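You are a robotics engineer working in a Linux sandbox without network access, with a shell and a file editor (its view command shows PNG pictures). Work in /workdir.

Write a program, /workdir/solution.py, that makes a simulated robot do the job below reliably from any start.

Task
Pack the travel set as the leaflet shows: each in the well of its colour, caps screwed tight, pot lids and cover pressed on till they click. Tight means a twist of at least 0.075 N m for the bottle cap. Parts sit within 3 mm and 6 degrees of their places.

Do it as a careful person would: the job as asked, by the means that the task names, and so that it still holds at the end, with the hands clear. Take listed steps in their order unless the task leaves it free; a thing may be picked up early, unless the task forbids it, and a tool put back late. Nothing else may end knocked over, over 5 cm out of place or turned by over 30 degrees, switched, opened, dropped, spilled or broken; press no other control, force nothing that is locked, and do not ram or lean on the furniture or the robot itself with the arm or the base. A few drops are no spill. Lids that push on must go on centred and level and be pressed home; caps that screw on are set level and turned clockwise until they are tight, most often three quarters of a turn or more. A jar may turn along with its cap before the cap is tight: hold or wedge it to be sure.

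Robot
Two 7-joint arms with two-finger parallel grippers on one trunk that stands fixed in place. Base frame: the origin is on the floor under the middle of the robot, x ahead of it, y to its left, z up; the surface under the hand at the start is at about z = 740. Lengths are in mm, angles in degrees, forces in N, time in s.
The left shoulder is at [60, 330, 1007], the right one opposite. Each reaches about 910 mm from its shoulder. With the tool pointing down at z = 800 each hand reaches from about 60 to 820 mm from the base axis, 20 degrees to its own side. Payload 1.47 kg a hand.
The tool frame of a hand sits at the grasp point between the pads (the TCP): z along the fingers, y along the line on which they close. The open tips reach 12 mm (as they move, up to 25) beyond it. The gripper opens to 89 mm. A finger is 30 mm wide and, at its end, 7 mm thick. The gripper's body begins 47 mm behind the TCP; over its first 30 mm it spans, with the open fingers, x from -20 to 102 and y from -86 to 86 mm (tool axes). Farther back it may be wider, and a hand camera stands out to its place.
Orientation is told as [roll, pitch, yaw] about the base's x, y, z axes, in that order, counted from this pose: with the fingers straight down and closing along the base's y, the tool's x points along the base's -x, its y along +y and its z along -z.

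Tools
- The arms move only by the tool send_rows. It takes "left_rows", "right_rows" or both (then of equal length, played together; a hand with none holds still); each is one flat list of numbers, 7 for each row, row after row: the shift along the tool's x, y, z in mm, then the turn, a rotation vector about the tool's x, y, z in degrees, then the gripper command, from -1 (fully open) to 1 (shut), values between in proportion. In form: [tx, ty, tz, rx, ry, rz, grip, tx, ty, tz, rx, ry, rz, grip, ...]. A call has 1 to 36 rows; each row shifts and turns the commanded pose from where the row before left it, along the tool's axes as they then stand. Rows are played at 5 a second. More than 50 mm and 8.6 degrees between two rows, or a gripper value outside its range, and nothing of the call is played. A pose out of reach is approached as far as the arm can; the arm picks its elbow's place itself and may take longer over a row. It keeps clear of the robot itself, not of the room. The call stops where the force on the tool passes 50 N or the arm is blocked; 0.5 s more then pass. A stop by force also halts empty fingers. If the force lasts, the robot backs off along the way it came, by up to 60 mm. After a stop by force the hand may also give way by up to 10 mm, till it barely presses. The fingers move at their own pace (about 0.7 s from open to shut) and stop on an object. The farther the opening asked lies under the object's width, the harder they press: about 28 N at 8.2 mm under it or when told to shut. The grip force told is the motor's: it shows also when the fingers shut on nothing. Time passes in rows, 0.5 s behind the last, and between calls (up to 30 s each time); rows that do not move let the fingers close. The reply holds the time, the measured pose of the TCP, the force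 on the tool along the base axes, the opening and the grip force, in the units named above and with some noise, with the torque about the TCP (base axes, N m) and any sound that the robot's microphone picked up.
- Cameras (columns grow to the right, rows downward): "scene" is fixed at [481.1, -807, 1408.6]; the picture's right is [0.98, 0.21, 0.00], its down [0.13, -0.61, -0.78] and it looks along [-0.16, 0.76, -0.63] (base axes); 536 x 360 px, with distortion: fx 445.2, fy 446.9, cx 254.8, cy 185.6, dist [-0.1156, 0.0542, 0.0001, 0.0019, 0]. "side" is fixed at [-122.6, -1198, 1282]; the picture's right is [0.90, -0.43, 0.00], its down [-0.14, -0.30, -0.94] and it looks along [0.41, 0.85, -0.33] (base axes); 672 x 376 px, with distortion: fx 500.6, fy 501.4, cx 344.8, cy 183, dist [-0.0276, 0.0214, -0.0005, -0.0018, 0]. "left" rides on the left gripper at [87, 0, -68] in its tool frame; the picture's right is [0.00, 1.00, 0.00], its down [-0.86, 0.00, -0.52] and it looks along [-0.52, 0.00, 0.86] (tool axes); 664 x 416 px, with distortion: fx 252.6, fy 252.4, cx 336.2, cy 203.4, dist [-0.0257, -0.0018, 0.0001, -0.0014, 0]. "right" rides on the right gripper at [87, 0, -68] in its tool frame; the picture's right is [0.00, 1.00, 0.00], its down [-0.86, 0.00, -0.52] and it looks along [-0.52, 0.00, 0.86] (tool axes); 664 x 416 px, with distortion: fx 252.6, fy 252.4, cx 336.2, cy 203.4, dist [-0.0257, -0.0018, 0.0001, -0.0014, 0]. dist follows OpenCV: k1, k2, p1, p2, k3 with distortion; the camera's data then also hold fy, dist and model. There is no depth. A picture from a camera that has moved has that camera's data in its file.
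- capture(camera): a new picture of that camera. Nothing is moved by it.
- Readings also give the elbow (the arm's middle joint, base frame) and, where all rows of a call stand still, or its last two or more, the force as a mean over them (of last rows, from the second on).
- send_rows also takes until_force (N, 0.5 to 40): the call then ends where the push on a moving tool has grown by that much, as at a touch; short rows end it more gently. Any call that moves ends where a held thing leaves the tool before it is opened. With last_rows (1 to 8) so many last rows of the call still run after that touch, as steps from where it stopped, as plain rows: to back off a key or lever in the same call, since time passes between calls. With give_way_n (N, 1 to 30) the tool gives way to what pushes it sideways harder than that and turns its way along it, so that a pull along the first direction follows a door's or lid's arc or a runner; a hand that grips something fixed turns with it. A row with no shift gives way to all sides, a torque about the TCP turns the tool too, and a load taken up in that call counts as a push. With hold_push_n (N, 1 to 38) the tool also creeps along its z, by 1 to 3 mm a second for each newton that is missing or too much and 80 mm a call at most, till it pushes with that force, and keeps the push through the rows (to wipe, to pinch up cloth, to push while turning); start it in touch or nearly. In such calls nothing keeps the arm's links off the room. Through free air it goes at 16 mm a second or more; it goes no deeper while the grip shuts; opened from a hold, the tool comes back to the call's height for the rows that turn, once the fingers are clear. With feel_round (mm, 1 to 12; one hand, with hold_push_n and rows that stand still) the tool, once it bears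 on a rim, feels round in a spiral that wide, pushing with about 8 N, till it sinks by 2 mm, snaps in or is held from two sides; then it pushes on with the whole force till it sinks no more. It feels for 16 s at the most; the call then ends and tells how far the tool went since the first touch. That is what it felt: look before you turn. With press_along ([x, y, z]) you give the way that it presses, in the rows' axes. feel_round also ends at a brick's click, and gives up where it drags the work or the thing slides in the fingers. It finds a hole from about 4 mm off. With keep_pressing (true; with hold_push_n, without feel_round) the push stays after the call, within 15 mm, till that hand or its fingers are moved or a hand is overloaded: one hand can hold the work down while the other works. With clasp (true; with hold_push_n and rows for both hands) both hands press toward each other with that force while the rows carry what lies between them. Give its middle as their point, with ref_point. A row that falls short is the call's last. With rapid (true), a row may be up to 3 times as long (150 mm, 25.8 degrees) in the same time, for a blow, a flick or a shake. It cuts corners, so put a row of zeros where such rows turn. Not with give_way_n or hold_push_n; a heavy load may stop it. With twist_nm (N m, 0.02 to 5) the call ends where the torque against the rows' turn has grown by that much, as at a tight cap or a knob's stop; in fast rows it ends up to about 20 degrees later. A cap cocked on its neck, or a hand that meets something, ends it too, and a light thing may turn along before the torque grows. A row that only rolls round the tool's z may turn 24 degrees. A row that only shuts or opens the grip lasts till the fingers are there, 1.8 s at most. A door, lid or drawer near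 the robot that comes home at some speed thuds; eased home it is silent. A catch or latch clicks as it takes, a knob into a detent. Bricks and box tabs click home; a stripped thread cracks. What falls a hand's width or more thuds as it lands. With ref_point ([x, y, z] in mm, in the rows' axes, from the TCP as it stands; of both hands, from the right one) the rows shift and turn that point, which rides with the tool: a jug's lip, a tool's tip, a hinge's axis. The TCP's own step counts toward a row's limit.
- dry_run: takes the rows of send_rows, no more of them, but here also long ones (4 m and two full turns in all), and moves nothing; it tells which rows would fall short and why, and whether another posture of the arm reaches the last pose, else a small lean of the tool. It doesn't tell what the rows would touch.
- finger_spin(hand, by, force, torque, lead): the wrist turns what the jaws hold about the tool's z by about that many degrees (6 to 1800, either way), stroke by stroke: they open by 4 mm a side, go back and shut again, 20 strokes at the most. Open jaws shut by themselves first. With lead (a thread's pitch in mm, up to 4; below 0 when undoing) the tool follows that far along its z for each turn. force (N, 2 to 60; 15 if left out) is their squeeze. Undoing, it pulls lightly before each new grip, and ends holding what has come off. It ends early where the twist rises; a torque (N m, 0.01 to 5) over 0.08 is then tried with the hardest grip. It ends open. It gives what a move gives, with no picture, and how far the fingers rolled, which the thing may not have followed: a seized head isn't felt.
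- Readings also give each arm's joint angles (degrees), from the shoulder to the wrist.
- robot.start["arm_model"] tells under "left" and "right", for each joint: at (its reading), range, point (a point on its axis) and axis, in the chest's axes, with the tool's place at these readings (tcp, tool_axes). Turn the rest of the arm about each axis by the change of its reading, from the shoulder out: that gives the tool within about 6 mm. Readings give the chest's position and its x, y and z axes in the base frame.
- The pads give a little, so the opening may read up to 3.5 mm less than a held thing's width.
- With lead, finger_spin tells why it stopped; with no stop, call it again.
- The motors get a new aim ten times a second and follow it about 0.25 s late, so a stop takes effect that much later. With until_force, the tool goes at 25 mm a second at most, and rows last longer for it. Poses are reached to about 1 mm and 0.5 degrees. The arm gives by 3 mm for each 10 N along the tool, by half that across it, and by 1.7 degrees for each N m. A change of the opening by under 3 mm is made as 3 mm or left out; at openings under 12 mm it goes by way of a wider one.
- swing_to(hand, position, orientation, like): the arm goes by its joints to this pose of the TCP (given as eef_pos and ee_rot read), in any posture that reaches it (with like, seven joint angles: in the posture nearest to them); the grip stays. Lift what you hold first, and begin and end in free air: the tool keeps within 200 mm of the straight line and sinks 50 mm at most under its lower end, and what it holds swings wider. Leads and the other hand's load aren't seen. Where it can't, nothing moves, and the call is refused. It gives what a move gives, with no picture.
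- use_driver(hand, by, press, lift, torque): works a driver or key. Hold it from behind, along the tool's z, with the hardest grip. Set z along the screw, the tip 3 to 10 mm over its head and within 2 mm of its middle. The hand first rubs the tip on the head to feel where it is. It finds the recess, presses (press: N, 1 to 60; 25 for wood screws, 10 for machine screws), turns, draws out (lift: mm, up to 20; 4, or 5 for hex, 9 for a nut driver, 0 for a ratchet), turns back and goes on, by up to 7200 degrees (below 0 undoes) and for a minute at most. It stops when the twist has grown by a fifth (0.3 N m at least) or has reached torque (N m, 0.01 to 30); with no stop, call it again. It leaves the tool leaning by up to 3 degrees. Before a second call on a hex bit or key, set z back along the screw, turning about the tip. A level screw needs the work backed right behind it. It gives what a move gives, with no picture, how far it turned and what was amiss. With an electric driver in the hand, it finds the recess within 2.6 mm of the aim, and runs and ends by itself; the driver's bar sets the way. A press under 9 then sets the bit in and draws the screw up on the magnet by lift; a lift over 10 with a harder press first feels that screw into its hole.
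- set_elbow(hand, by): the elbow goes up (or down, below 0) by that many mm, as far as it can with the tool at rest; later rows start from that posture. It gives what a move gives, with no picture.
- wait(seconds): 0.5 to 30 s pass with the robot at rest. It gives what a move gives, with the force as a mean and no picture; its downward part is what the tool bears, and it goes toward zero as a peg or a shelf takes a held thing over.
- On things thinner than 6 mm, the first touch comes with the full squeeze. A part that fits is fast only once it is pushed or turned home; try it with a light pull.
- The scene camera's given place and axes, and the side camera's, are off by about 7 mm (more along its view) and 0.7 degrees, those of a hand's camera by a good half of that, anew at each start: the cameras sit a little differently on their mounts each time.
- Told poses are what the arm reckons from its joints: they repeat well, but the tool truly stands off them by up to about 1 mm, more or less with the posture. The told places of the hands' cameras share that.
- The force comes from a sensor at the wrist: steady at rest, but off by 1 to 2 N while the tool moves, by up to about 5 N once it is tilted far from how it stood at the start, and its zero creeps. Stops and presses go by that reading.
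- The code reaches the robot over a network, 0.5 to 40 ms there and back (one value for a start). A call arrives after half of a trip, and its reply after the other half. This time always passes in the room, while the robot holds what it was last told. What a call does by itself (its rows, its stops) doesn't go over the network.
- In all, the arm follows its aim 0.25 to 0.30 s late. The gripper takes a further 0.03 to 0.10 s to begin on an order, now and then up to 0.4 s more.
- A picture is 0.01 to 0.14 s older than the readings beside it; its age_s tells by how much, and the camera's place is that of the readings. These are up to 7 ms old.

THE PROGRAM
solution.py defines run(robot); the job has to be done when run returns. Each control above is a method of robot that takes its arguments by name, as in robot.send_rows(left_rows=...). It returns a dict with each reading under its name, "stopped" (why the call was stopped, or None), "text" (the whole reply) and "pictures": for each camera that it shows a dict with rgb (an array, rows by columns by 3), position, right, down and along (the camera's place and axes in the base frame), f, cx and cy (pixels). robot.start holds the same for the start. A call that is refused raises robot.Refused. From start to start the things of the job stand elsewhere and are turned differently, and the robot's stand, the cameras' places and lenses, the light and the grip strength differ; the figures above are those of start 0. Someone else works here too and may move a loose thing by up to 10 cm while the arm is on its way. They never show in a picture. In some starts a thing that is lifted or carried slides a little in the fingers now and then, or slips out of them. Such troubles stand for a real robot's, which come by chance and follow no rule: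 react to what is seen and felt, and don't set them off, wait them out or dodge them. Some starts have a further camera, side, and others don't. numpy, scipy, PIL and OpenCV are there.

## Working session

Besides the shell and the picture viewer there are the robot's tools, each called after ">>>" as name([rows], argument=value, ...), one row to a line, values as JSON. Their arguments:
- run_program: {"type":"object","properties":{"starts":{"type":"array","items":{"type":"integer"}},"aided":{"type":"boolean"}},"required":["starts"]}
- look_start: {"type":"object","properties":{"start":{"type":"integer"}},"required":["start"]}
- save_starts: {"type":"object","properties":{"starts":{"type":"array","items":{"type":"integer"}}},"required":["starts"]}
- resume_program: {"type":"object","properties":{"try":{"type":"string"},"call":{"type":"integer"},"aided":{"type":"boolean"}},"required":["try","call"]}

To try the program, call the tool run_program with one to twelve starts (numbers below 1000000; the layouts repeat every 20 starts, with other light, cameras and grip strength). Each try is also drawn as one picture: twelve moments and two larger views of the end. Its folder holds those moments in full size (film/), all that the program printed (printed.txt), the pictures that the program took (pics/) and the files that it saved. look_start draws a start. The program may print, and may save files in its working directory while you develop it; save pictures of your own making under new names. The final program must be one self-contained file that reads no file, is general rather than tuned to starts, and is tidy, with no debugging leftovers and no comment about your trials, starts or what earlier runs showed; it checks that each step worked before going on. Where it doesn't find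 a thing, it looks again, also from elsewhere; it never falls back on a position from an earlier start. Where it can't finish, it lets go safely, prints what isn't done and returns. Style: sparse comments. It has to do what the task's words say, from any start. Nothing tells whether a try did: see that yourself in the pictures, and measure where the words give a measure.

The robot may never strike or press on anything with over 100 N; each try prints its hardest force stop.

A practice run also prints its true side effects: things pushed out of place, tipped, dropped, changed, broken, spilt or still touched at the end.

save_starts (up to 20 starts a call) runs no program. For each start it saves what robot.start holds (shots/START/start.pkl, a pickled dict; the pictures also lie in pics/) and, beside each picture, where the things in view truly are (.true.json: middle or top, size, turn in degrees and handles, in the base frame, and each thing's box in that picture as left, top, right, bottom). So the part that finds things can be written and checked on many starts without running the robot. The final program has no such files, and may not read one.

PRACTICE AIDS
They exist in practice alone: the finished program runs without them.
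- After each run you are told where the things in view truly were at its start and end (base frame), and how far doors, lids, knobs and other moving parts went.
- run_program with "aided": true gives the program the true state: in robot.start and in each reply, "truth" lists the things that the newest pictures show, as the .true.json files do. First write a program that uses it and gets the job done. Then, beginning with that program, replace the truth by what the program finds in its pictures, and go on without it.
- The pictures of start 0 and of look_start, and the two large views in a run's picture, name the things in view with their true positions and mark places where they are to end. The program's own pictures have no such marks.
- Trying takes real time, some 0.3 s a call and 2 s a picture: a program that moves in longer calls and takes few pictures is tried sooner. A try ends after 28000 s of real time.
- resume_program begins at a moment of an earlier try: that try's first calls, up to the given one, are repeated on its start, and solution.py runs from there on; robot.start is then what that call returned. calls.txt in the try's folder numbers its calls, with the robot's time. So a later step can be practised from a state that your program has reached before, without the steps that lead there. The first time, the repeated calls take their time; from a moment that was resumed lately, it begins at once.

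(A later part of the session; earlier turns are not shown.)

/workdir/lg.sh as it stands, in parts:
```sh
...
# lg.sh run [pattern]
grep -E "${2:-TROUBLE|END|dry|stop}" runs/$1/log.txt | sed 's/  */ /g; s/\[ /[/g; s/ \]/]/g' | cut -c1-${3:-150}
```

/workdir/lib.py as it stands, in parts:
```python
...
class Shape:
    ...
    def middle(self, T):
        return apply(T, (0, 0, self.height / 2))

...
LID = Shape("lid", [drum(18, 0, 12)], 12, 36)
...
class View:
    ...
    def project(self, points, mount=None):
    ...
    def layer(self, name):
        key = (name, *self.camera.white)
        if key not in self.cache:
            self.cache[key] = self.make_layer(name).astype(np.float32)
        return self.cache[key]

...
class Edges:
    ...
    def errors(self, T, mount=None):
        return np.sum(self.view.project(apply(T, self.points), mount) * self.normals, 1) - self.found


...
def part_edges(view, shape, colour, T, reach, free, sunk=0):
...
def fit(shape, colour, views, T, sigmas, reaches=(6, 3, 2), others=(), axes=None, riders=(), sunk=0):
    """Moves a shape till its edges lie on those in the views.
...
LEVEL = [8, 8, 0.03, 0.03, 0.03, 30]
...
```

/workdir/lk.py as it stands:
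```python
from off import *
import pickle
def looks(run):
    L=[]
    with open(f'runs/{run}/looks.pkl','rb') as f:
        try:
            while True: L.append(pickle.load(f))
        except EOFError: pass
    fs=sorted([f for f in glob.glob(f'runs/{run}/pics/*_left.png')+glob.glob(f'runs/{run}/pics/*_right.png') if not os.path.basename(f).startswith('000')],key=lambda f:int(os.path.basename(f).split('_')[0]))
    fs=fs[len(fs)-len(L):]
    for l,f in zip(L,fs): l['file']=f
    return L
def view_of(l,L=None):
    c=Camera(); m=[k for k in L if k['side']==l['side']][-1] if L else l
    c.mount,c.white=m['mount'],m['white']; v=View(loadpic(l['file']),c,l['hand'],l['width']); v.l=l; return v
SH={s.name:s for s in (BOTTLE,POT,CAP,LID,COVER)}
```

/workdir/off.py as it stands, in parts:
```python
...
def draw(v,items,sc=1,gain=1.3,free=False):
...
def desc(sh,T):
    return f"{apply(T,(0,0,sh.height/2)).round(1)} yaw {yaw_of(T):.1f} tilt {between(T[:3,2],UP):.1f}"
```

>>> run_program(starts=[42,47,51,52,53,54,55,56,57,58,59], aided=true)

```text
start 42: the program ran to its end; ended at 860 s after 570 calls; force stops 0; side effects: none; picture: runs/043_start42/film.png
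truly, at the start (base frame, mm): travel case middle [403.0, 35.0, 758.0], turned -90.0 degrees; travel bottle middle [279.0, -18.0, 780.0], turned -57.0 degrees; cream pot middle [234.0, 233.0, 757.0], turned 177.0 degrees; travel bottle middle [323.0, 95.0, 780.0], turned -90.0 degrees; cream pot middle [421.0, -199.0, 757.0], turned -25.0 degrees; travel bottle middle [323.0, 35.0, 780.0], turned -90.0 degrees; bottle cap middle [263.0, -157.0, 748.0], turned -79.0 degrees; pot lid middle [234.0, 82.0, 752.0], turned 159.0 degrees; bottle cap middle [260.0, -85.0, 754.0], turned -90.0 degrees; pot lid middle [459.0, 270.0, 746.0], turned 178.0 degrees; bottle cap middle [285.0, 247.0, 748.0], turned -67.0 degrees; case cover middle [497.0, 80.0, 775.0], turned 84.0 degrees; black work board middle [378.0, 35.0, 743.0], turned -90.0 degrees; travel leaflet middle [696.0, 13.0, 873.0], turned -88.0 degrees; yellow t-shirt middle [332.0, -452.0, 763.0], its own corners (two of the hem, then the upper outer ends) [[243.0, -472.0, 742.0], [313.0, -531.0, 755.0], [387.0, -540.0, 751.0], [297.0, -351.0, 741.0]], the middle of its top edge [439.0, -485.0, 754.0], 24% lying open; folded white t-shirt middle [568.0, -464.0, 770.0], turned -89.0 degrees
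truly, at the end (base frame, mm): travel case middle [405.0, 41.0, 758.0], turned -92.0 degrees; travel bottle middle [408.0, 127.0, 786.0], turned -94.0 degrees; cream pot middle [406.0, 85.0, 769.0], turned -168.0 degrees; travel bottle middle [405.0, 41.0, 786.0], turned -94.0 degrees; cream pot middle [404.0, -1.0, 769.0], turned 41.0 degrees; travel bottle middle [402.0, -45.0, 786.0], turned -94.0 degrees; bottle cap middle [408.0, 127.0, 817.0], turned -21.0 degrees; pot lid middle [406.0, 85.0, 786.0], turned 128.0 degrees; bottle cap middle [405.0, 41.0, 817.0], turned -47.0 degrees; pot lid middle [404.0, -1.0, 787.0], turned 111.0 degrees; bottle cap middle [402.0, -45.0, 817.0], turned -28.0 degrees; case cover middle [405.0, 41.0, 793.0], turned 88.0 degrees; yellow t-shirt middle [332.0, -452.0, 763.0], its own corners (two of the hem, then the upper outer ends) [[243.0, -472.0, 742.0], [313.0, -531.0, 755.0], [387.0, -540.0, 751.0], [297.0, -351.0, 741.0]], the middle of its top edge [439.0, -485.0, 754.0], 24% lying open; folded white t-shirt middle [568.0, -464.0, 770.0], turned -89.0 degrees; folded teal t-shirt middle [574.0, -458.0, 750.0], turned -91.0 degrees
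The set is packed.

start 47: the program ran to its end; ended at 794 s after 521 calls; force stops 0; side effects: none; picture: runs/043_start47/film.png
truly, at the start (base frame, mm): travel case middle [405.0, 69.0, 758.0], turned -86.0 degrees; travel bottle middle [315.0, -14.0, 780.0], turned -169.0 degrees; cream pot middle [247.0, 182.0, 763.0], turned 83.0 degrees; travel bottle middle [323.0, 95.0, 780.0], turned -90.0 degrees; cream pot middle [393.0, -149.0, 757.0], turned 157.0 degrees; travel bottle middle [323.0, 35.0, 780.0], turned -90.0 degrees; bottle cap middle [259.0, -64.0, 754.0], turned 96.0 degrees; pot lid middle [248.0, 247.0, 746.0], turned -10.0 degrees; bottle cap middle [245.0, -201.0, 748.0], turned -36.0 degrees; pot lid middle [237.0, 102.0, 752.0], turned 33.0 degrees; bottle cap middle [357.0, 241.0, 748.0], turned -61.0 degrees; case cover middle [490.0, 35.0, 786.0], turned -90.0 degrees; travel leaflet middle [696.0, -48.0, 873.0], turned -78.0 degrees; black work board middle [378.0, 35.0, 743.0], turned -90.0 degrees; folded white t-shirt middle [568.0, -464.0, 770.0], turned -89.0 degrees
truly, at the end (base frame, mm): travel case middle [398.0, 68.0, 758.0], turned -87.0 degrees; travel bottle middle [394.0, 154.0, 786.0], turned -89.0 degrees; cream pot middle [395.0, 110.0, 769.0], turned 111.0 degrees; travel bottle middle [398.0, 68.0, 786.0], turned -90.0 degrees; cream pot middle [399.0, 26.0, 769.0], turned -114.0 degrees; travel bottle middle [402.0, -18.0, 786.0], turned -90.0 degrees; bottle cap middle [394.0, 154.0, 817.0], turned 127.0 degrees; pot lid middle [396.0, 110.0, 787.0], turned 16.0 degrees; bottle cap middle [398.0, 68.0, 817.0], turned -42.0 degrees; pot lid middle [399.0, 26.0, 786.0],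 turned 4.0 degrees; bottle cap middle [402.0, -18.0, 817.0], turned -133.0 degrees; case cover middle [398.0, 68.0, 792.0], turned -87.0 degrees; yellow t-shirt middle [332.0, -452.0, 763.0], its own corners (two of the hem, then the upper outer ends) [[243.0, -472.0, 742.0], [313.0, -531.0, 755.0], [387.0, -540.0, 751.0], [297.0, -351.0, 741.0]], the middle of its top edge [439.0, -485.0, 754.0], 24% lying open; folded white t-shirt middle [568.0, -464.0, 770.0], turned -89.0 degrees; folded teal t-shirt middle [574.0, -458.0, 750.0], turned -91.0 degrees
The set is packed.

start 51: the program ran to its end; ended at 817 s after 556 calls; force stops 0; side effects: none; picture: runs/043_start51/film.png
truly, at the start (base frame, mm): travel case middle [403.0, -121.0, 758.0], turned -89.0 degrees; travel bottle middle [415.0, -342.0, 774.0], turned -42.0 degrees; cream pot middle [264.0, 90.0, 757.0], turned 128.0 degrees; travel bottle middle [332.0, -143.0, 780.0], turned -96.0 degrees; cream pot middle [300.0, -335.0, 757.0], turned 95.0 degrees; travel bottle middle [428.0, -269.0, 780.0], turned -106.0 degrees; bottle cap middle [241.0, -6.0, 754.0], turned -14.0 degrees; pot lid middle [406.0, 109.0, 746.0], turned -1.0 degrees; bottle cap middle [258.0, -212.0, 754.0], turned 32.0 degrees; pot lid middle [403.0, 32.0, 751.0], turned -83.0 degrees; bottle cap middle [322.0, -3.0, 754.0], turned -107.0 degrees; case cover middle [490.0, -120.0, 786.0], turned -89.0 degrees; black work board middle [378.0, -121.0, 743.0], turned -89.0 degrees; travel leaflet middle [669.0, -35.0, 873.0], turned -87.0 degrees
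truly, at the end (base frame, mm): travel case middle [411.0, -126.0, 758.0], turned -87.0 degrees; travel bottle middle [406.0, -40.0, 786.0], turned 93.0 degrees; cream pot middle [408.0, -83.0, 769.0], turned 85.0 degrees; travel bottle middle [411.0, -126.0, 786.0], turned -89.0 degrees; cream pot middle [413.0, -169.0, 769.0], turned 78.0 degrees; travel bottle middle [416.0, -212.0, 786.0], turned -89.0 degrees; bottle cap middle [406.0, -40.0, 817.0], turned 16.0 degrees; pot lid middle [408.0, -83.0, 786.0], turned -60.0 degrees; bottle cap middle [411.0, -126.0, 817.0], turned 11.0 degrees; pot lid middle [413.0, -169.0, 786.0], turned -110.0 degrees; bottle cap middle [416.0, -212.0, 817.0], turned -47.0 degrees; case cover middle [411.0, -126.0, 792.0], turned -87.0 degrees; yellow t-shirt middle [332.0, -602.0, 763.0], its own corners (two of the hem, then the upper outer ends) [[243.0, -622.0, 742.0], [313.0, -681.0, 755.0], [388.0, -690.0, 751.0], [297.0, -501.0, 741.0]], the middle of its top edge [439.0, -635.0, 754.0], 24% lying open; folded white t-shirt middle [568.0, -614.0, 770.0], turned -89.0 degrees; folded teal t-shirt middle [575.0, -608.0, 750.0], turned -91.0 degrees
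The set is packed.

start 52: the program ran to its end; ended at 903 s after 616 calls; force stops 0; side effects: none; picture: runs/043_start52/film.png
truly, at the start (base frame, mm): travel case middle [435.0, -115.0, 758.0], turned -91.0 degrees; travel bottle middle [340.0, -248.0, 780.0], turned 1.0 degrees; cream pot middle [298.0, 99.0, 757.0], turned -157.0 degrees; travel bottle middle [356.0, -54.0, 780.0], turned -91.0 degrees; cream pot middle [416.0, -276.0, 761.0], turned -32.0 degrees; travel bottle middle [490.0, -348.0, 774.0], turned -89.0 degrees; bottle cap middle [468.0, 43.0, 752.0], turned 127.0 degrees; pot lid middle [292.0, -112.0, 752.0], turned -91.0 degrees; bottle cap middle [287.0, -361.0, 748.0], turned 23.0 degrees; pot lid middle [347.0, 11.0, 752.0], turned -97.0 degrees; bottle cap middle [442.0, 122.0, 748.0], turned -33.0 degrees; case cover middle [534.0, -73.0, 775.0], turned 91.0 degrees; travel leaflet middle [724.0, -207.0, 873.0], turned -91.0 degrees; black work board middle [410.0, -115.0, 743.0], turned -91.0 degrees; folded white t-shirt middle [618.0, -614.0, 770.0], turned -89.0 degrees; folded teal t-shirt middle [625.0, -608.0, 750.0], turned -91.0 degrees
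truly, at the end (base frame, mm): travel case middle [432.0, -119.0, 758.0], turned -89.0 degrees; travel bottle middle [431.0, -33.0, 786.0], turned 89.0 degrees; cream pot middle [431.0, -77.0, 769.0], turned 155.0 degrees; travel bottle middle [432.0, -119.0, 786.0], turned -92.0 degrees; cream pot middle [431.0, -163.0, 769.0], turned 47.0 degrees; travel bottle middle [432.0, -205.0, 786.0], turned -92.0 degrees; bottle cap middle [431.0, -33.0, 817.0], turned 63.0 degrees; pot lid middle [431.0, -77.0, 786.0], turned -36.0 degrees; bottle cap middle [432.0, -119.0, 817.0], turned 122.0 degrees; pot lid middle [431.0, -163.0, 786.0], turned -32.0 degrees; bottle cap middle [432.0, -205.0, 817.0], turned -99.0 degrees; case cover middle [432.0, -119.0, 792.0], turned 91.0 degrees; yellow t-shirt middle [382.0, -602.0, 763.0], its own corners (two of the hem, then the upper outer ends) [[293.0, -622.0, 742.0], [363.0, -681.0, 755.0], [438.0, -690.0, 751.0], [347.0, -501.0, 741.0]], the middle of its top edge [489.0, -635.0, 754.0], 24% lying open; folded white t-shirt middle [618.0, -614.0, 770.0], turned -89.0 degrees; folded teal t-shirt middle [625.0, -608.0, 750.0], turned -91.0 degrees
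The set is packed.

start 53: the program ran to its end; ended at 917 s after 621 calls; force stops 0; side effects: none; picture: runs/043_start53/film.png
truly, at the start (base frame, mm): travel case middle [447.0, -10.0, 758.0], turned -90.0 degrees; travel bottle middle [345.0, -250.0, 774.0], turned -141.0 degrees; cream pot middle [331.0, 199.0, 757.0], turned -168.0 degrees; travel bottle middle [366.0, 50.0, 780.0], turned -90.0 degrees; cream pot middle [416.0, -171.0, 761.0], turned -162.0 degrees; travel bottle middle [371.0, -35.0, 780.0], turned -14.0 degrees; bottle cap middle [272.0, 48.0, 753.0], turned 84.0 degrees; pot lid middle [329.0, 108.0, 752.0], turned -102.0 degrees; bottle cap middle [272.0, -116.0, 753.0], turned -42.0 degrees; pot lid middle [451.0, 191.0, 746.0], turned -121.0 degrees; bottle cap middle [304.0, -71.0, 754.0], turned -90.0 degrees; case cover middle [534.0, -9.0, 786.0], turned -90.0 degrees; black work board middle [422.0, -10.0, 743.0], turned -90.0 degrees; travel leaflet middle [725.0, -131.0, 873.0], turned -103.0 degrees
truly, at the end (base frame, mm): travel case middle [448.0, 2.0, 758.0], turned -86.0 degrees; travel bottle middle [442.0, 88.0, 786.0], turned -88.0 degrees; cream pot middle [444.0, 44.0, 769.0], turned 131.0 degrees; travel bottle middle [448.0, 2.0, 786.0], turned -89.0 degrees; cream pot middle [451.0, -40.0, 769.0], turned -92.0 degrees; travel bottle middle [453.0, -84.0, 786.0], turned -89.0 degrees; bottle cap middle [442.0, 88.0, 817.0], turned 22.0 degrees; pot lid middle [444.0, 44.0, 787.0], turned -66.0 degrees; bottle cap middle [448.0, 2.0, 817.0], turned -81.0 degrees; pot lid middle [451.0, -40.0, 786.0], turned 167.0 degrees; bottle cap middle [453.0, -84.0, 817.0], turned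 -42.0 degrees; case cover middle [448.0, 2.0, 792.0], turned -86.0 degrees; yellow t-shirt middle [382.0, -502.0, 763.0], its own corners (two of the hem, then the upper outer ends) [[293.0, -522.0, 742.0], [363.0, -581.0, 755.0], [437.0, -590.0, 751.0], [347.0, -401.0, 741.0]], the middle of its top edge [489.0, -535.0, 754.0], 24% lying open; folded white t-shirt middle [618.0, -514.0, 770.0], turned -89.0 degrees; folded teal t-shirt middle [624.0, -509.0, 750.0], turned -91.0 degrees
the fingers missed the yellow lid
The set is packed.

start 54: the program ran to its end; ended at 922 s after 631 calls; force stops 0; side effects: none; picture: runs/043_start54/film.png
truly, at the start (base frame, mm): travel case middle [453.0, -115.0, 758.0], turned -90.0 degrees; travel bottle middle [377.0, -90.0, 780.0], turned 7.0 degrees; cream pot middle [302.0, -114.0, 763.0], turned 51.0 degrees; travel bottle middle [318.0, -181.0, 780.0], turned 178.0 degrees; cream pot middle [340.0, -237.0, 763.0], turned -180.0 degrees; travel bottle middle [339.0, -312.0, 774.0], turned 102.0 degrees; bottle cap middle [318.0, 41.0, 753.0], turned 47.0 degrees; pot lid middle [519.0, 42.0, 750.0], turned 66.0 degrees; bottle cap middle [278.0, -236.0, 753.0], turned 119.0 degrees; pot lid middle [474.0, 135.0, 746.0], turned 132.0 degrees; bottle cap middle [302.0, -57.0, 754.0], turned 129.0 degrees; case cover middle [540.0, -115.0, 786.0], turned -90.0 degrees; black work board middle [428.0, -115.0, 743.0], turned -90.0 degrees; travel leaflet middle [753.0, -68.0, 873.0], turned -95.0 degrees; yellow t-shirt middle [382.0, -602.0, 763.0], its own corners (two of the hem, then the upper outer ends) [[293.0, -622.0, 742.0], [363.0, -681.0, 755.0], [438.0, -690.0, 751.0],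 [347.0, -501.0, 741.0]], the middle of its top edge [489.0, -635.0, 754.0], 24% lying open
truly, at the end (base frame, mm): travel case middle [450.0, -105.0, 758.0], turned -90.0 degrees; travel bottle middle [450.0, -19.0, 786.0], turned 87.0 degrees; cream pot middle [449.0, -63.0, 769.0], turned 97.0 degrees; travel bottle middle [450.0, -106.0, 786.0], turned -93.0 degrees; cream pot middle [449.0, -148.0, 769.0], turned -104.0 degrees; travel bottle middle [449.0, -191.0, 786.0], turned 87.0 degrees; bottle cap middle [450.0, -19.0, 817.0], turned 80.0 degrees; pot lid middle [449.0, -63.0, 786.0], turned 24.0 degrees; bottle cap middle [450.0, -106.0, 817.0], turned 45.0 degrees; pot lid middle [449.0, -148.0, 787.0], turned 67.0 degrees; bottle cap middle [449.0, -191.0, 817.0], turned 174.0 degrees; case cover middle [450.0, -105.0, 792.0], turned -90.0 degrees; yellow t-shirt middle [382.0, -602.0, 763.0], its own corners (two of the hem, then the upper outer ends) [[293.0, -622.0, 742.0], [363.0, -681.0, 755.0], [438.0, -690.0, 751.0], [347.0, -501.0, 741.0]], the middle of its top edge [489.0, -635.0, 754.0], 24% lying open; folded white t-shirt middle [618.0, -614.0, 770.0], turned -89.0 degrees; folded teal t-shirt middle [625.0, -608.0, 750.0], turned -91.0 degrees
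the yellow lid isn't where it was
The set is packed.

start 55: the program ran to its end; ended at 864 s after 563 calls; force stops 0; side effects: none; picture: runs/043_start55/film.png
truly, at the start (base frame, mm): travel case middle [413.0, -126.0, 758.0], turned -93.0 degrees; travel bottle middle [271.0, -290.0, 774.0], turned -8.0 degrees; cream pot middle [408.0, 88.0, 757.0], turned -163.0 degrees; travel bottle middle [337.0, -61.0, 780.0], turned -93.0 degrees; cream pot middle [448.0, -300.0, 757.0], turned -128.0 degrees; travel bottle middle [334.0, -121.0, 780.0], turned -93.0 degrees; bottle cap middle [239.0, -99.0, 753.0], turned -172.0 degrees; pot lid middle [350.0, -9.0, 752.0], turned -52.0 degrees; bottle cap middle [245.0, -162.0, 754.0], turned 162.0 degrees; pot lid middle [264.0, -43.0, 752.0], turned 48.0 degrees; bottle cap middle [255.0, 84.0, 748.0], turned 90.0 degrees; case cover middle [500.0, -131.0, 786.0], turned -93.0 degrees; folded white t-shirt middle [568.0, -614.0, 770.0], turned -89.0 degrees; folded teal t-shirt middle [575.0, -608.0, 750.0], turned -91.0 degrees; yellow t-shirt middle [332.0, -602.0, 763.0], its own corners (two of the hem, then the upper outer ends) [[243.0, -622.0, 742.0], [313.0, -681.0, 755.0], [388.0, -690.0, 751.0], [297.0, -501.0, 741.0]], the middle of its top edge [439.0, -635.0, 754.0], 24% lying open; travel leaflet middle [686.0, -129.0, 873.0], turned -88.0 degrees
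truly, at the end (base frame, mm): travel case middle [415.0, -134.0, 758.0], turned -95.0 degrees; travel bottle middle [422.0, -48.0, 786.0], turned 83.0 degrees; cream pot middle [418.0, -92.0, 769.0], turned 147.0 degrees; travel bottle middle [415.0, -134.0, 786.0], turned -97.0 degrees; cream pot middle [412.0, -178.0, 769.0], turned 46.0 degrees; travel bottle middle [408.0, -220.0, 786.0], turned -97.0 degrees; bottle cap middle [422.0, -48.0, 817.0], turned 46.0 degrees; pot lid middle [418.0, -92.0, 786.0], turned -82.0 degrees; bottle cap middle [415.0, -134.0, 817.0], turned 142.0 degrees; pot lid middle [412.0, -178.0, 786.0], turned 72.0 degrees; bottle cap middle [408.0, -220.0, 817.0], turned 51.0 degrees; case cover middle [415.0, -134.0, 792.0], turned -95.0 degrees; yellow t-shirt middle [332.0, -602.0, 763.0], its own corners (two of the hem, then the upper outer ends) [[243.0, -622.0, 742.0], [313.0, -681.0, 755.0], [388.0, -690.0, 751.0], [297.0, -501.0, 741.0]], the middle of its top edge [439.0, -635.0, 754.0], 24% lying open; folded white t-shirt middle [568.0, -614.0, 770.0], turned -89.0 degrees; folded teal t-shirt middle [575.0, -608.0, 750.0], turned -91.0 degrees
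The set is packed.

start 56: the program ran to its end; ended at 807 s after 551 calls; force stops 0; side effects: none; picture: runs/043_start56/film.png
truly, at the start (base frame, mm): travel case middle [403.0, -65.0, 758.0], turned -90.0 degrees; travel bottle middle [411.0, -306.0, 774.0], turned 128.0 degrees; cream pot middle [442.0, 150.0, 757.0], turned 73.0 degrees; travel bottle middle [322.0, -184.0, 780.0], turned 62.0 degrees; cream pot middle [322.0, -306.0, 757.0], turned -120.0 degrees; travel bottle middle [331.0, -116.0, 780.0], turned 127.0 degrees; bottle cap middle [245.0, 50.0, 754.0], turned -31.0 degrees; pot lid middle [260.0, -65.0, 752.0], turned -90.0 degrees; bottle cap middle [247.0, -287.0, 748.0], turned 134.0 degrees; pot lid middle [264.0, 152.0, 746.0], turned -65.0 degrees; bottle cap middle [244.0, -183.0, 754.0], turned -119.0 degrees; case cover middle [490.0, -65.0, 786.0], turned -90.0 degrees; travel leaflet middle [662.0, -72.0, 873.0], turned -93.0 degrees; folded white t-shirt middle [568.0, -564.0, 770.0], turned -89.0 degrees; black work board middle [378.0, -65.0, 743.0], turned -90.0 degrees; folded teal t-shirt middle [574.0, -558.0, 750.0], turned -91.0 degrees
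truly, at the end (base frame, mm): travel case middle [407.0, -70.0, 758.0], turned -92.0 degrees; travel bottle middle [411.0, 16.0, 786.0], turned 85.0 degrees; cream pot middle [409.0, -28.0, 769.0], turned -2.0 degrees; travel bottle middle [407.0, -70.0, 786.0], turned 85.0 degrees; cream pot middle [405.0, -112.0, 769.0], turned -39.0 degrees; travel bottle middle [404.0, -156.0, 786.0], turned 85.0 degrees; bottle cap middle [411.0, 16.0, 817.0], turned -70.0 degrees; pot lid middle [409.0, -28.0, 786.0], turned -57.0 degrees; bottle cap middle [407.0, -70.0, 817.0], turned 114.0 degrees; pot lid middle [405.0, -112.0, 786.0], turned -109.0 degrees; bottle cap middle [404.0, -156.0, 817.0], turned -146.0 degrees; case cover middle [407.0, -70.0, 792.0], turned -92.0 degrees; yellow t-shirt middle [332.0, -552.0, 763.0], its own corners (two of the hem, then the upper outer ends) [[243.0, -572.0, 742.0], [313.0, -631.0, 755.0], [388.0, -640.0, 751.0], [297.0, -451.0, 741.0]], the middle of its top edge [439.0, -585.0, 754.0], 24% lying open; folded white t-shirt middle [568.0, -564.0, 770.0], turned -89.0 degrees; folded teal t-shirt middle [574.0, -558.0, 750.0], turned -91.0 degrees
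The set is packed.

start 57: the program ran to its end; ended at 1045 s after 736 calls; force stops 0; side effects: none; picture: runs/043_start57/film.png
truly, at the start (base frame, mm): travel case middle [403.0, -115.0, 758.0], turned -90.0 degrees; travel bottle middle [274.0, -347.0, 774.0], turned 146.0 degrees; cream pot middle [366.0, 50.0, 761.0], turned 124.0 degrees; travel bottle middle [323.0, -55.0, 780.0], turned -90.0 degrees; cream pot middle [355.0, -326.0, 757.0], turned -138.0 degrees; travel bottle middle [323.0, -115.0, 780.0], turned -90.0 degrees; bottle cap middle [450.0, 42.0, 753.0], turned -175.0 degrees; pot lid middle [260.0, -115.0, 752.0], turned -90.0 degrees; bottle cap middle [248.0, -193.0, 754.0], turned -113.0 degrees; pot lid middle [274.0, 82.0, 746.0], turned -65.0 degrees; bottle cap middle [228.0, -54.0, 753.0], turned -110.0 degrees; case cover middle [490.0, -115.0, 786.0], turned -90.0 degrees; black work board middle [378.0, -115.0, 743.0], turned -90.0 degrees; travel leaflet middle [707.0, -59.0, 873.0], turned -109.0 degrees
truly, at the end (base frame, mm): travel case middle [408.0, -113.0, 758.0], turned -92.0 degrees; travel bottle middle [410.0, -27.0, 786.0], turned -94.0 degrees; cream pot middle [408.0, -70.0, 769.0], turned 67.0 degrees; travel bottle middle [407.0, -113.0, 786.0], turned -94.0 degrees; cream pot middle [405.0, -156.0, 769.0], turned -54.0 degrees; travel bottle middle [405.0, -199.0, 786.0], turned -94.0 degrees; bottle cap middle [410.0, -27.0, 817.0], turned -146.0 degrees; pot lid middle [408.0, -70.0, 786.0], turned -47.0 degrees; bottle cap middle [407.0, -113.0, 817.0], turned -128.0 degrees; pot lid middle [405.0, -156.0, 786.0], turned -102.0 degrees; bottle cap middle [405.0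, -199.0, 817.0], turned -15.0 degrees; case cover middle [408.0, -113.0, 792.0], turned -92.0 degrees; yellow t-shirt middle [332.0, -602.0, 763.0], its own corners (two of the hem, then the upper outer ends) [[243.0, -622.0, 742.0], [313.0, -681.0, 755.0], [388.0, -690.0, 751.0], [297.0, -501.0, 741.0]], the middle of its top edge [439.0, -635.0, 754.0], 24% lying open; folded white t-shirt middle [568.0, -614.0, 770.0], turned -89.0 degrees; folded teal t-shirt middle [575.0, -608.0, 750.0], turned -91.0 degrees
the left arm can't reach its place
the left arm can't reach its place
the blue bottle slipped out of the fingers
the purple lid slid in the fingers
The set is packed.

start 58: the program ran to its end; ended at 866 s after 584 calls; force stops 0; side effects: none; picture: runs/043_start58/film.png
truly, at the start (base frame, mm): travel case middle [403.0, 35.0, 758.0], turned -90.0 degrees; travel bottle middle [333.0, -197.0, 774.0], turned 90.0 degrees; cream pot middle [345.0, 235.0, 757.0], turned -89.0 degrees; travel bottle middle [323.0, 95.0, 780.0], turned -90.0 degrees; cream pot middle [314.0, -57.0, 763.0], turned -59.0 degrees; travel bottle middle [311.0, 20.0, 780.0], turned 118.0 degrees; bottle cap middle [254.0, 222.0, 748.0], turned -133.0 degrees; pot lid middle [246.0, 61.0, 752.0], turned -44.0 degrees; bottle cap middle [229.0, -121.0, 752.0], turned 168.0 degrees; pot lid middle [271.0, 152.0, 752.0], turned 67.0 degrees; bottle cap middle [258.0, -56.0, 754.0], turned -115.0 degrees; case cover middle [490.0, 35.0, 786.0], turned -90.0 degrees; travel leaflet middle [675.0, 119.0, 873.0], turned -95.0 degrees; black work board middle [378.0, 35.0, 743.0], turned -90.0 degrees
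truly, at the end (base frame, mm): travel case middle [412.0, 46.0, 758.0], turned -91.0 degrees; travel bottle middle [413.0, 132.0, 786.0], turned 86.0 degrees; cream pot middle [413.0, 89.0, 769.0], turned -164.0 degrees; travel bottle middle [411.0, 46.0, 786.0], turned -94.0 degrees; cream pot middle [410.0, 3.0, 769.0], turned -26.0 degrees; travel bottle middle [409.0, -40.0, 786.0], turned 86.0 degrees; bottle cap middle [413.0, 132.0, 817.0], turned -110.0 degrees; pot lid middle [413.0, 89.0, 786.0], turned -86.0 degrees; bottle cap middle [411.0, 46.0, 817.0], turned -119.0 degrees; pot lid middle [410.0, 3.0, 786.0], turned 20.0 degrees; bottle cap middle [409.0, -40.0, 817.0], turned -64.0 degrees; case cover middle [412.0, 46.0, 792.0], turned -91.0 degrees; yellow t-shirt middle [332.0, -452.0, 763.0], its own corners (two of the hem, then the upper outer ends) [[243.0, -472.0, 742.0], [313.0, -531.0, 755.0], [387.0, -540.0, 751.0], [297.0, -351.0, 741.0]], the middle of its top edge [439.0, -485.0, 754.0], 24% lying open; folded white t-shirt middle [568.0, -464.0, 770.0], turned -89.0 degrees; folded teal t-shirt middle [574.0, -458.0, 750.0], turned -91.0 degrees
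The set is packed.

start 59: the program ran to its end; ended at 834 s after 565 calls; force stops 0; side effects: none; picture: runs/043_start59/film.png
truly, at the start (base frame, mm): travel case middle [453.0, -115.0, 758.0], turned -90.0 degrees; travel bottle middle [358.0, -352.0, 774.0], turned 174.0 degrees; cream pot middle [302.0, -320.0, 757.0], turned -96.0 degrees; travel bottle middle [373.0, -55.0, 780.0], turned -90.0 degrees; cream pot middle [422.0, -351.0, 757.0], turned 22.0 degrees; travel bottle middle [386.0, -128.0, 780.0], turned 5.0 degrees; bottle cap middle [374.0, 102.0, 748.0], turned 73.0 degrees; pot lid middle [310.0, -115.0, 752.0], turned -90.0 degrees; bottle cap middle [284.0, 12.0, 754.0], turned 67.0 degrees; pot lid middle [310.0, -55.0, 752.0], turned -90.0 degrees; bottle cap middle [348.0, 27.0, 754.0], turned 68.0 degrees; case cover middle [540.0, -115.0, 786.0], turned -90.0 degrees; black work board middle [428.0, -115.0, 743.0], turned -90.0 degrees; travel leaflet middle [737.0, -181.0, 873.0], turned -103.0 degrees; yellow t-shirt middle [382.0, -602.0, 763.0], its own corners (two of the hem, then the upper outer ends) [[293.0, -622.0, 742.0], [363.0, -681.0, 755.0], [438.0, -690.0, 751.0], [347.0, -501.0, 741.0]], the middle of its top edge [489.0, -635.0, 754.0], 24% lying open; folded white t-shirt middle [618.0, -614.0, 770.0], turned -89.0 degrees
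truly, at the end (base frame, mm): travel case middle [459.0, -114.0, 758.0], turned -92.0 degrees; travel bottle middle [461.0, -29.0, 786.0], turned -94.0 degrees; cream pot middle [459.0, -72.0, 769.0], turned 3.0 degrees; travel bottle middle [459.0, -114.0, 786.0], turned -94.0 degrees; cream pot middle [457.0, -158.0, 769.0], turned 114.0 degrees; travel bottle middle [456.0, -201.0, 786.0], turned 86.0 degrees; bottle cap middle [461.0, -29.0, 817.0], turned 14.0 degrees; pot lid middle [459.0, -72.0, 786.0], turned -52.0 degrees; bottle cap middle [459.0, -114.0, 817.0], turned 26.0 degrees; pot lid middle [457.0, -158.0, 786.0], turned -52.0 degrees; bottle cap middle [456.0, -200.0, 817.0], turned 116.0 degrees; case cover middle [459.0, -114.0, 792.0], turned -92.0 degrees; yellow t-shirt middle [382.0, -602.0, 763.0], its own corners (two of the hem, then the upper outer ends) [[293.0, -622.0, 742.0], [363.0, -681.0, 755.0], [438.0, -690.0, 751.0], [347.0, -501.0, 741.0]], the middle of its top edge [489.0, -635.0, 754.0], 24% lying open; folded white t-shirt middle [618.0, -614.0, 770.0], turned -89.0 degrees; folded teal t-shirt middle [625.0, -608.0, 750.0], turned -91.0 degrees
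the fingers missed the yellow pot
The set is packed.
```

```bash
cd /workdir && for s in 53 54 59; do echo == $s; grep -B4 -A3 TROUBLE runs/043_start$s/log.txt | sed 's/  */ /g; s/\[ /[/g; s/ \]/]/g' | cut -c1-150; done; echo == 57; grep -B7 -A3 "TROUBLE the left" runs/043_start57/log.txt | sed 's/  */ /g; s/\[ /[/g; s/ \]/]/g' | cut -c1-190
```

```text
== 53
[439 676s] fit sits purple pot 1 [450.7 -46.9 769.5] y-86.6 t0.0 d [-0.1 0.4 -0.] [0. -0. 0.] s1.00 n49
[439 676s] PACK yellow lid
[443 683s] fit recheck yellow lid 1 [331. 110.1 752.] y-18.5 t0.0 d [2. 2.5 0.] [0. 0. -5.2] s0.96 n55
[448 692s] feel pick left [330.2 109.3 772.9] left 0.2 off [0.3 1.1] [0.2 -0.3 -0.3]
[449 693s] TROUBLE the fingers missed the yellow lid
[458 705s] TRUE new pot lid [330.0, 57.0, 752.0] tilt 0
[473 719s] fit measure_case case 6 [448.2 -4. 758.] y-86.6 t0.0 d [-0.1 0.5 -0.] [-0. 0. 0.] s0.88 n914
[473 719s] fit measure_case case 6 [448.2 -4. 758.] y-86.6 t0.0 d [-0.1 0.5 -0.] [-0. 0. 0.] s0.88 n913
== 54
[455 686s] feel set_aside left [358.6 -114.3 772.7] left 0.2 off [-0.2 -0.1] [0.1 -0.3 0.6]
[458 688s] TRUE new pot lid [359.0, -115.0, 752.0] tilt 0
[458 688s] fit set_aside yellow lid 1 [358.7 -115. 752.] y107.6 t0.0 d [0.1 -0.9 0.] [0. -0. 17.8] s0.96 n54
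[463 697s] fit recheck yellow lid 1 [358.1 -114.9 752.] y115.7 t0.0 d [-0.6 0.1 0.] [-0. 0. 8.] s0.15 n8
[463 697s] TROUBLE the yellow lid isn't where it was
[487 722s] fit measure_case case 6 [452.6 -103. 758.] y-91.2 t0.0 d [0.2 -0.2 -0.] [-0. 0. 0.1] s0.91 n922
[487 722s] fit measure_case case 6 [452.6 -103. 758.] y-91.2 t0.0 d [0.2 -0.2 -0.] [-0. 0. 0.1] s0.91 n916
[487 722s] found yellow lid stage 0 [358. -114.5 752.] y-4.2 t0.0 true [359.0, -115.0, 752.0] t0
== 59
[333 519s] fit measure_case case 1 [459.3 -114.2 758.] y-91.3 t0.0 d [2.4 0.7 -0.] [0. 0. -1.4] s0.78 n199
[333 519s] PACK yellow pot
[337 528s] fit recheck yellow pot 1 [303.2 -319.2 757.5] y-29.8 t0.0 d [0.9 0.5 0.] [-0. 0. -0.7] s1.00 n86
[342 537s] feel pick left [303. -320.1 777.6] left -1.6 off [0.8 0.4] [0.2 0.2 0.3]
[343 538s] TROUBLE the fingers missed the yellow pot
[352 552s] TRUE new cream pot [355.0, -352.0, 757.0] tilt 0
[367 566s] fit measure_case case 6 [459.3 -114. 758.] y-91.1 t0.0 d [0. 0.2 -0.] [-0. 0. 0.1] s0.92 n883
[367 566s] fit measure_case case 6 [459.3 -114. 758.] y-91.1 t0.0 d [0. 0.2 -0.] [-0. 0. 0.1] s0.91 n877
== 57
[46 54s] found cover stage 0 [491.3 -114.5 785.3] y-89.8 t0.4 true [490.0, -115.0, 786.0] t0
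[46 54s] PACK pink bottle
[50 73s] fit recheck pink bottle 1 [275.2 -347.8 774.] y145.7 t0.0 d [-0.4 0.5 -0.] [0. 0. -1.9] s0.92 n108
[55 80s] feel pick left [275.1 -347.8 795.8] left -0.3 off [-0.1 0.1] [-0.2 0.1 0.]
[56 82s] take pink bottle left w37.8 yaw 146 pitch -0 j7 23.2 [0.1 0. 22.]
[57 82s] TRUE held pink bottle off [-1.5 0.1 -0.] tilt 0 est 0
[57 82s] fit learn_hold pink bottle 1 [275. -347.6 774.] y145.6 t0.1 d [-0.3 0. 0.] [0. -0. 0.] s0.56 n65
[61 87s] TROUBLE the left arm can't reach its place
[64 89s] TROUBLE the left arm can't reach its place
[76 111s] feel set_aside left [311.1 -234.2 802.1] left 0.3 off [0.1 -0.] [0.1 -0.4 0.2]
[79 114s] TRUE new travel bottle [310.0, -235.0, 780.0] tilt 0
[79 114s] fit set_aside pink bottle 1 [311.6 -234.5 780.] y-179.6 t0.0 d [0.5 -0.4 -0.] [0. 0. 0.4] s0.97 n113
```

```bash
cd /workdir && sed -n '47,80p' runs/043_start57/calls_full.txt | sed 's/ M\[[^]]*\]//; s/, / /g' | cut -c1-250; ls runs/043_start54/pics | grep png | tr '\n' ' ' | grep -o '4[6-9][0-9]_[a-z]*.png' | tr '\n' ' '
```

```text
47 send_rows right move<travel<park [308.9 -480.3 1019.8] [-0.3 0.1 160.0] F[-0.2 0.3 -0.1] w88.9 f0.0 j[19.6 -49.3 -36.0 139.4 -26.4 84.4 17.0]  
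48 dry_run left choose<pick<fetch every row is in reach
49 send_rows left move<travel<pick [274.1 -348.1 858.8] [-0.1 -0.2 147.4] F[-0.2 0.1 0.2] w88.9 f0.1 j[-93.3 -70.8 128.2 34.1 48.0 87.1 27.9]  
50 capture left _lk<pick<fetch 
51 send_rows left feel<w<pick [274.1 -347.8 846.5] [-0.1 -0.1 145.5] F[-0.1 0.0 -0.1] w51.9 f0.1 j[-91.6 -70.5 128.0 37.9 48.3 84.8 24.9]  
52 send_rows left feel<w<pick [274.3 -347.8 842.4] [-0.1 -0.1 145.6] F[0.0 0.0 0.1] w51.9 f0.0 j[-91.5 -70.8 128.0 38.1 48.4 84.4 24.8]  
53 send_rows left feel<w<pick [275.4 -347.4 839.7] [-0.1 -0.2 145.6] F[-0.1 0.0 0.0] w51.9 f0.1 j[-91.4 -71.0 128.0 38.5 48.5 84.0 24.6]  
54 send_rows left feel<w<pick [275.4 -348.1 836.7] [-0.1 -0.1 145.6] F[0.1 0.1 -0.1] w51.9 f0.0 j[-91.5 -71.3 128.1 38.2 48.6 83.9 24.7]  
55 send_rows left feel<w<pick [275.1 -347.8 795.8] [-0.1 -0.1 145.6] F[-0.2 0.1 0.0] w51.9 f0.0 j[-89.8 -73.5 128.3 42.3 50.0 79.2 23.2]  
56 send_rows left grip<take<w [275.2 -347.8 796.0] [-0.1 -0.1 145.6] F[0.0 0.0 0.0] w37.8 f27.7 j[-89.8 -73.5 128.3 42.3 50.0 79.2 23.2]  
57 capture left _lk<learn_hold<pick 
58 send_rows left move<pick<fetch [275.9 -347.8 816.4] [-0.1 -0.2 145.6] F[-0.1 0.1 -0.5] w37.8 f27.5 j[-90.5 -72.4 127.8 40.5 49.6 81.6 23.8]  
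59 send_rows left move<rise<put_in [275.7 -346.5 899.0] [0.2 0.2 145.6] F[0.0 0.1 -0.5] w37.8 f27.0 j[-100.2 -71.9 131.3 20.0 45.9 94.2 30.5]  
60 send_rows left move<rise<put_in [276.6 -345.6 902.5] [0.2 0.2 145.6] F[0.0 0.2 -0.3] w37.8 f27.8 j[-99.6 -71.0 131.6 21.5 45.2 93.9 30.0]  
61 send_rows left move<rise<put_in [275.4 -345.6 911.2] [0.4 0.5 146.1] F[0.2 0.0 -0.5] w37.8 f28.2 j[-99.5 -70.0 132.4 21.9 44.2 94.1 30.7]  
62 send_rows left move<rise<let_go [275.5 -342.5 922.6] [0.4 0.4 146.2] F[-0.1 0.2 -0.7] w37.8 f27.4 j[-99.3 -68.0 135.3 23.4 41.1 94.2 30.6]  
63 send_rows left move<rise<let_go [275.3 -342.1 926.3] [0.5 0.5 146.1] F[0.0 0.0 -0.6] w37.8 f27.1 j[-100.1 -68.3 135.9 21.7 40.7 94.9 31.1]  
64 send_rows left move<rise<let_go [275.2 -342.3 927.3] [0.5 0.5 146.1] F[0.0 0.0 -0.6] w37.8 f27.8 j[-100.1 -68.1 136.1 21.9 40.5 94.9 31.1]  
65 send_rows left move<rise<let_go [276.0 -340.1 936.0] [0.6 0.7 146.1] F[0.1 0.1 -0.6] w37.8 f27.7 j[-101.0 -67.8 138.1 20.2 38.7 95.8 31.6]  
66 send_rows right grip<let_go<complete [309.3 -479.8 1019.7] [-0.2 0.1 160.1] F[-0.1 0.1 0.0] w88.9 f0.2 j[19.7 -49.3 -35.9 139.4 -26.4 84.4 17.0]  
67 send_rows right move<rise<let_go [309.3 -479.8 1019.8] [-0.2 0.1 160.1] F[-0.3 0.4 0.1] w88.9 f0.1 j[19.7 -49.3 -35.9 139.4 -26.4 84.4 17.0]  
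68 dry_run left choose<set_aside<let_go every row is in reach
69 send_rows left move<travel<set_aside [310.7 -236.3 937.0] [-0.1 -0.1 -179.9] F[0.2 -0.3 -0.6] w37.8 f27.4 j[-84.9 -37.6 138.1 78.5 25.2 73.5 52.1]  
70 send_rows left move<travel<set_aside [311.0 -234.2 935.8] [-0.1 -0.2 -180.0] F[-0.1 0.1 -0.7] w37.8 f27.7 j[-84.7 -37.3 137.9 79.2 25.2 73.1 51.8]  
71 send_rows left feel<w<set_aside [310.6 -234.3 875.1] [-0.1 -0.2 -180.0] F[-0.1 0.0 -0.6] w37.8 f28.1 j[-84.7 -40.3 140.0 84.7 27.4 65.2 50.3]  
72 send_rows left feel<w<set_aside [310.6 -234.4 871.3] [-0.1 -0.2 -180.0] F[0.0 0.0 -0.4] w37.8 f27.9 j[-84.7 -40.6 140.0 85.0 27.6 64.7 50.2]  
73 send_rows left feel<w<set_aside [311.3 -234.0 868.6] [-0.1 -0.2 -180.0] F[0.0 0.0 -0.5] w37.8 f27.8 j[-84.8 -40.8 140.1 85.1 27.8 64.4 50.0]  
74 send_rows left feel<w<set_aside [310.4 -234.2 865.2] [-0.1 -0.2 -180.0] F[0.0 0.0 -0.5] w37.8 f27.8 j[-84.6 -41.0 140.1 85.4 28.0 64.0 49.9]  
75 send_rows left feel<w<set_aside [311.0 -233.9 811.7] [-0.1 -0.2 -180.0] F[0.1 0.1 -0.5] w37.8 f27.5 j[-85.8 -45.0 142.7 87.7 30.5 58.0 48.4]  
76 send_rows left feel<w<set_aside [311.1 -234.2 802.1] [-0.1 -0.1 -180.0] F[0.1 -0.4 0.2] w37.8 f27.8 j[-85.9 -45.9 142.8 87.9 31.3 57.1 48.0] stopped in row 9 (left hand): the force on the tool changed by as much as was asked; the commanded pose no
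77 send_rows left grip<release<set_aside [311.1 -234.2 802.1] [-0.1 -0.1 -180.0] F[0.0 -0.2 0.1] w48.0 f0.1 j[-85.9 -45.9 142.8 87.9 31.3 57.1 48.0]  
78 send_rows left move<rise<set_aside [311.5 -234.0 869.1] [-0.1 -0.1 -180.0] F[-0.1 0.0 0.0] w48.0 f0.1 j[-83.9 -41.2 138.7 85.1 28.8 64.8 49.4]  
79 capture left _lk<set_aside<let_go 
80 send_rows left move<travel<overview [468.2 151.6 1039.4] [0.0 -0.4 -69.7] F[0.2 -0.1 0.0] w88.9 f0.1 j[-81.1 19.7 114.2 111.9 -18.1 76.8 148.8]  
462_right.png 469_right.png 472_right.png 474_right.png 484_right.png 488_left.png 495_left.png 
```

```bash
cd /workdir && grep -A14 "TROUBLE the yellow" runs/043_start54/log.txt | tail -10 | sed 's/  */ /g; s/\[ /[/g; s/ \]/]/g' | cut -c1-150; python - <<'EOF'
from lk import *
L=looks('043_start54')
ls=[l for l in L if l['call'] in (458,463)]+[l for l in L if l['call']>463 and l['who']=='pick'][:1]
ims=[]
for l in ls:
    v=view_of(l,L); T=[p for p in l['parts'] if p[0]=='lid' and p[1]=='yellow'][0][3]
    ims.append(draw(v,[(LID,T)],free=True)); print(l['call'],l['side'],l['hand'][:3,3].round())
cv2.imwrite('pics/m54.png',cv2.resize(np.hstack(ims),None,fx=.7,fy=.7,interpolation=cv2.INTER_AREA))
EOF
```

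```text
[487 722s] PACK yellow lid
[491 733s] fit recheck yellow lid 1 [358.5 -114.9 752.] y-20.7 t0.0 d [0.5 -0.4 0.] [-0. -0. -16.5] s1.00 n58
[496 741s] feel pick right [358.7 -114.5 773.2] left 0.5 off [0.2 0.4] [-0.5 -0.6 0.1]
[497 742s] take yellow lid right w36.4 yaw -51 pitch -0 j7 -92.5 [-0.1 -0. 21.1]
[498 742s] TRUE held yellow lid off [-0.4 0.1 0.] tilt 0 est 0
[498 742s] fit learn_hold yellow lid 1 [358.4 -114.4 752.] y-50.7 t0.2 d [0.5 0. -0.] [0. -0. -0.] s0.97 n56
[501 745s] TRUE held yellow lid off [-0.7 -0.3 -0.4] tilt 0 est 0
[501 745s] HOLD yellow lid slid 0.1 s1.00>1.00
[503 747s] TRUE held yellow lid off [-0.5 0.5 0.5] tilt 0 est 0
[503 747s] HOLD yellow lid slid 0.2 s1.00>0.98
458 left [ 358. -114.  869.]
463 right [ 359. -115.  869.]
491 right [ 357. -115.  859.]
```

View /workdir/pics/m54.png

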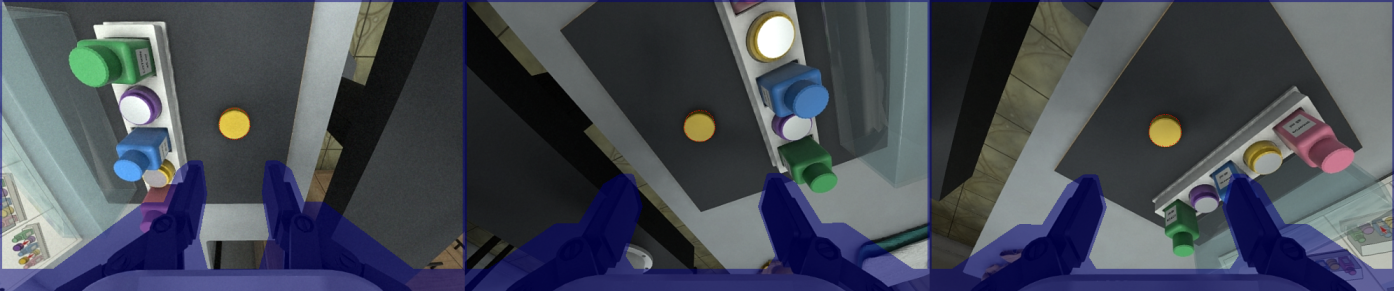

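```bash
cd /workdir && python - <<'EOF'
from lk import *
L=looks('043_start54')
l=[l for l in L if l['call']==463][0]
v=view_of(l,L); T=[p for p in l['parts'] if p[0]=='lid' and p[1]=='yellow'][0][3]
print(T.round(3), v.camera.white)
for r in ((5,3,2,1.5),(5,),(5,3),(3,2)):
    f=fit(LID,'yellow',[v],T,LEVEL,r); print(r,desc(LID,f.T),f.score,f.count)
uv=v.project(LID.middle(T)).round().astype(int); print(uv, v.raw[uv[1],uv[0]], v.layer('yellow')[uv[1],uv[0]])
e=part_edges(v,LID,'yellow',T,4,v.free)[0]; print(e.expected,len(e.found),e.errors(T).round(1))
im=draw(v,[(LID,T)],4)[uv[1]*4-160:uv[1]*4+160,uv[0]*4-160:uv[0]*4+160]
cv2.imwrite('pics/m54.png',im)
EOF
```

```text
[[-3.03000e-01 -9.53000e-01  0.00000e+00  3.58712e+02]
 [ 9.53000e-01 -3.03000e-01 -0.00000e+00 -1.14960e+02]
 [ 0.00000e+00 -0.00000e+00  1.00000e+00  7.46000e+02]
 [ 0.00000e+00  0.00000e+00  0.00000e+00  1.00000e+00]] [0.8977583  0.91893464 0.89461213]
(5, 3, 2, 1.5) [ 358.1 -114.9  752. ] yaw 115.7 tilt 0.0 0.14545454545454545 8
(5,) [ 357.4 -116.3  752. ] yaw 123.1 tilt 0.0 0.7818181818181819 43
(5, 3) [ 357.5 -116.1  752. ] yaw 137.3 tilt 0.0 0.8 44
(3, 2) [ 358.1 -114.9  752. ] yaw 102.8 tilt 0.0 1.0 55
[335 180] [131 116  51] 65.84892
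55 54 [ 0.5  0.4  0.4  0.3  0.1  0.  -0.1 -0.1 -0.3 -0.4 -0.5 -0.5 -0.4 -0.6
 -0.5 -0.6 -0.7 -0.8 -0.7 -0.8 -0.9 -1.  -0.9 -1.  -1.  -1.1 -1.  -1.
 -0.9 -0.3 -0.   1.6  2.1  2.6  3.  -0.5 -0.5 -0.5 -0.3 -0.4 -0.6 -0.1
 -0.1  0.   0.2  3.9  3.6  1.   2.   1.4  1.2  0.8  0.4  0.5]
```

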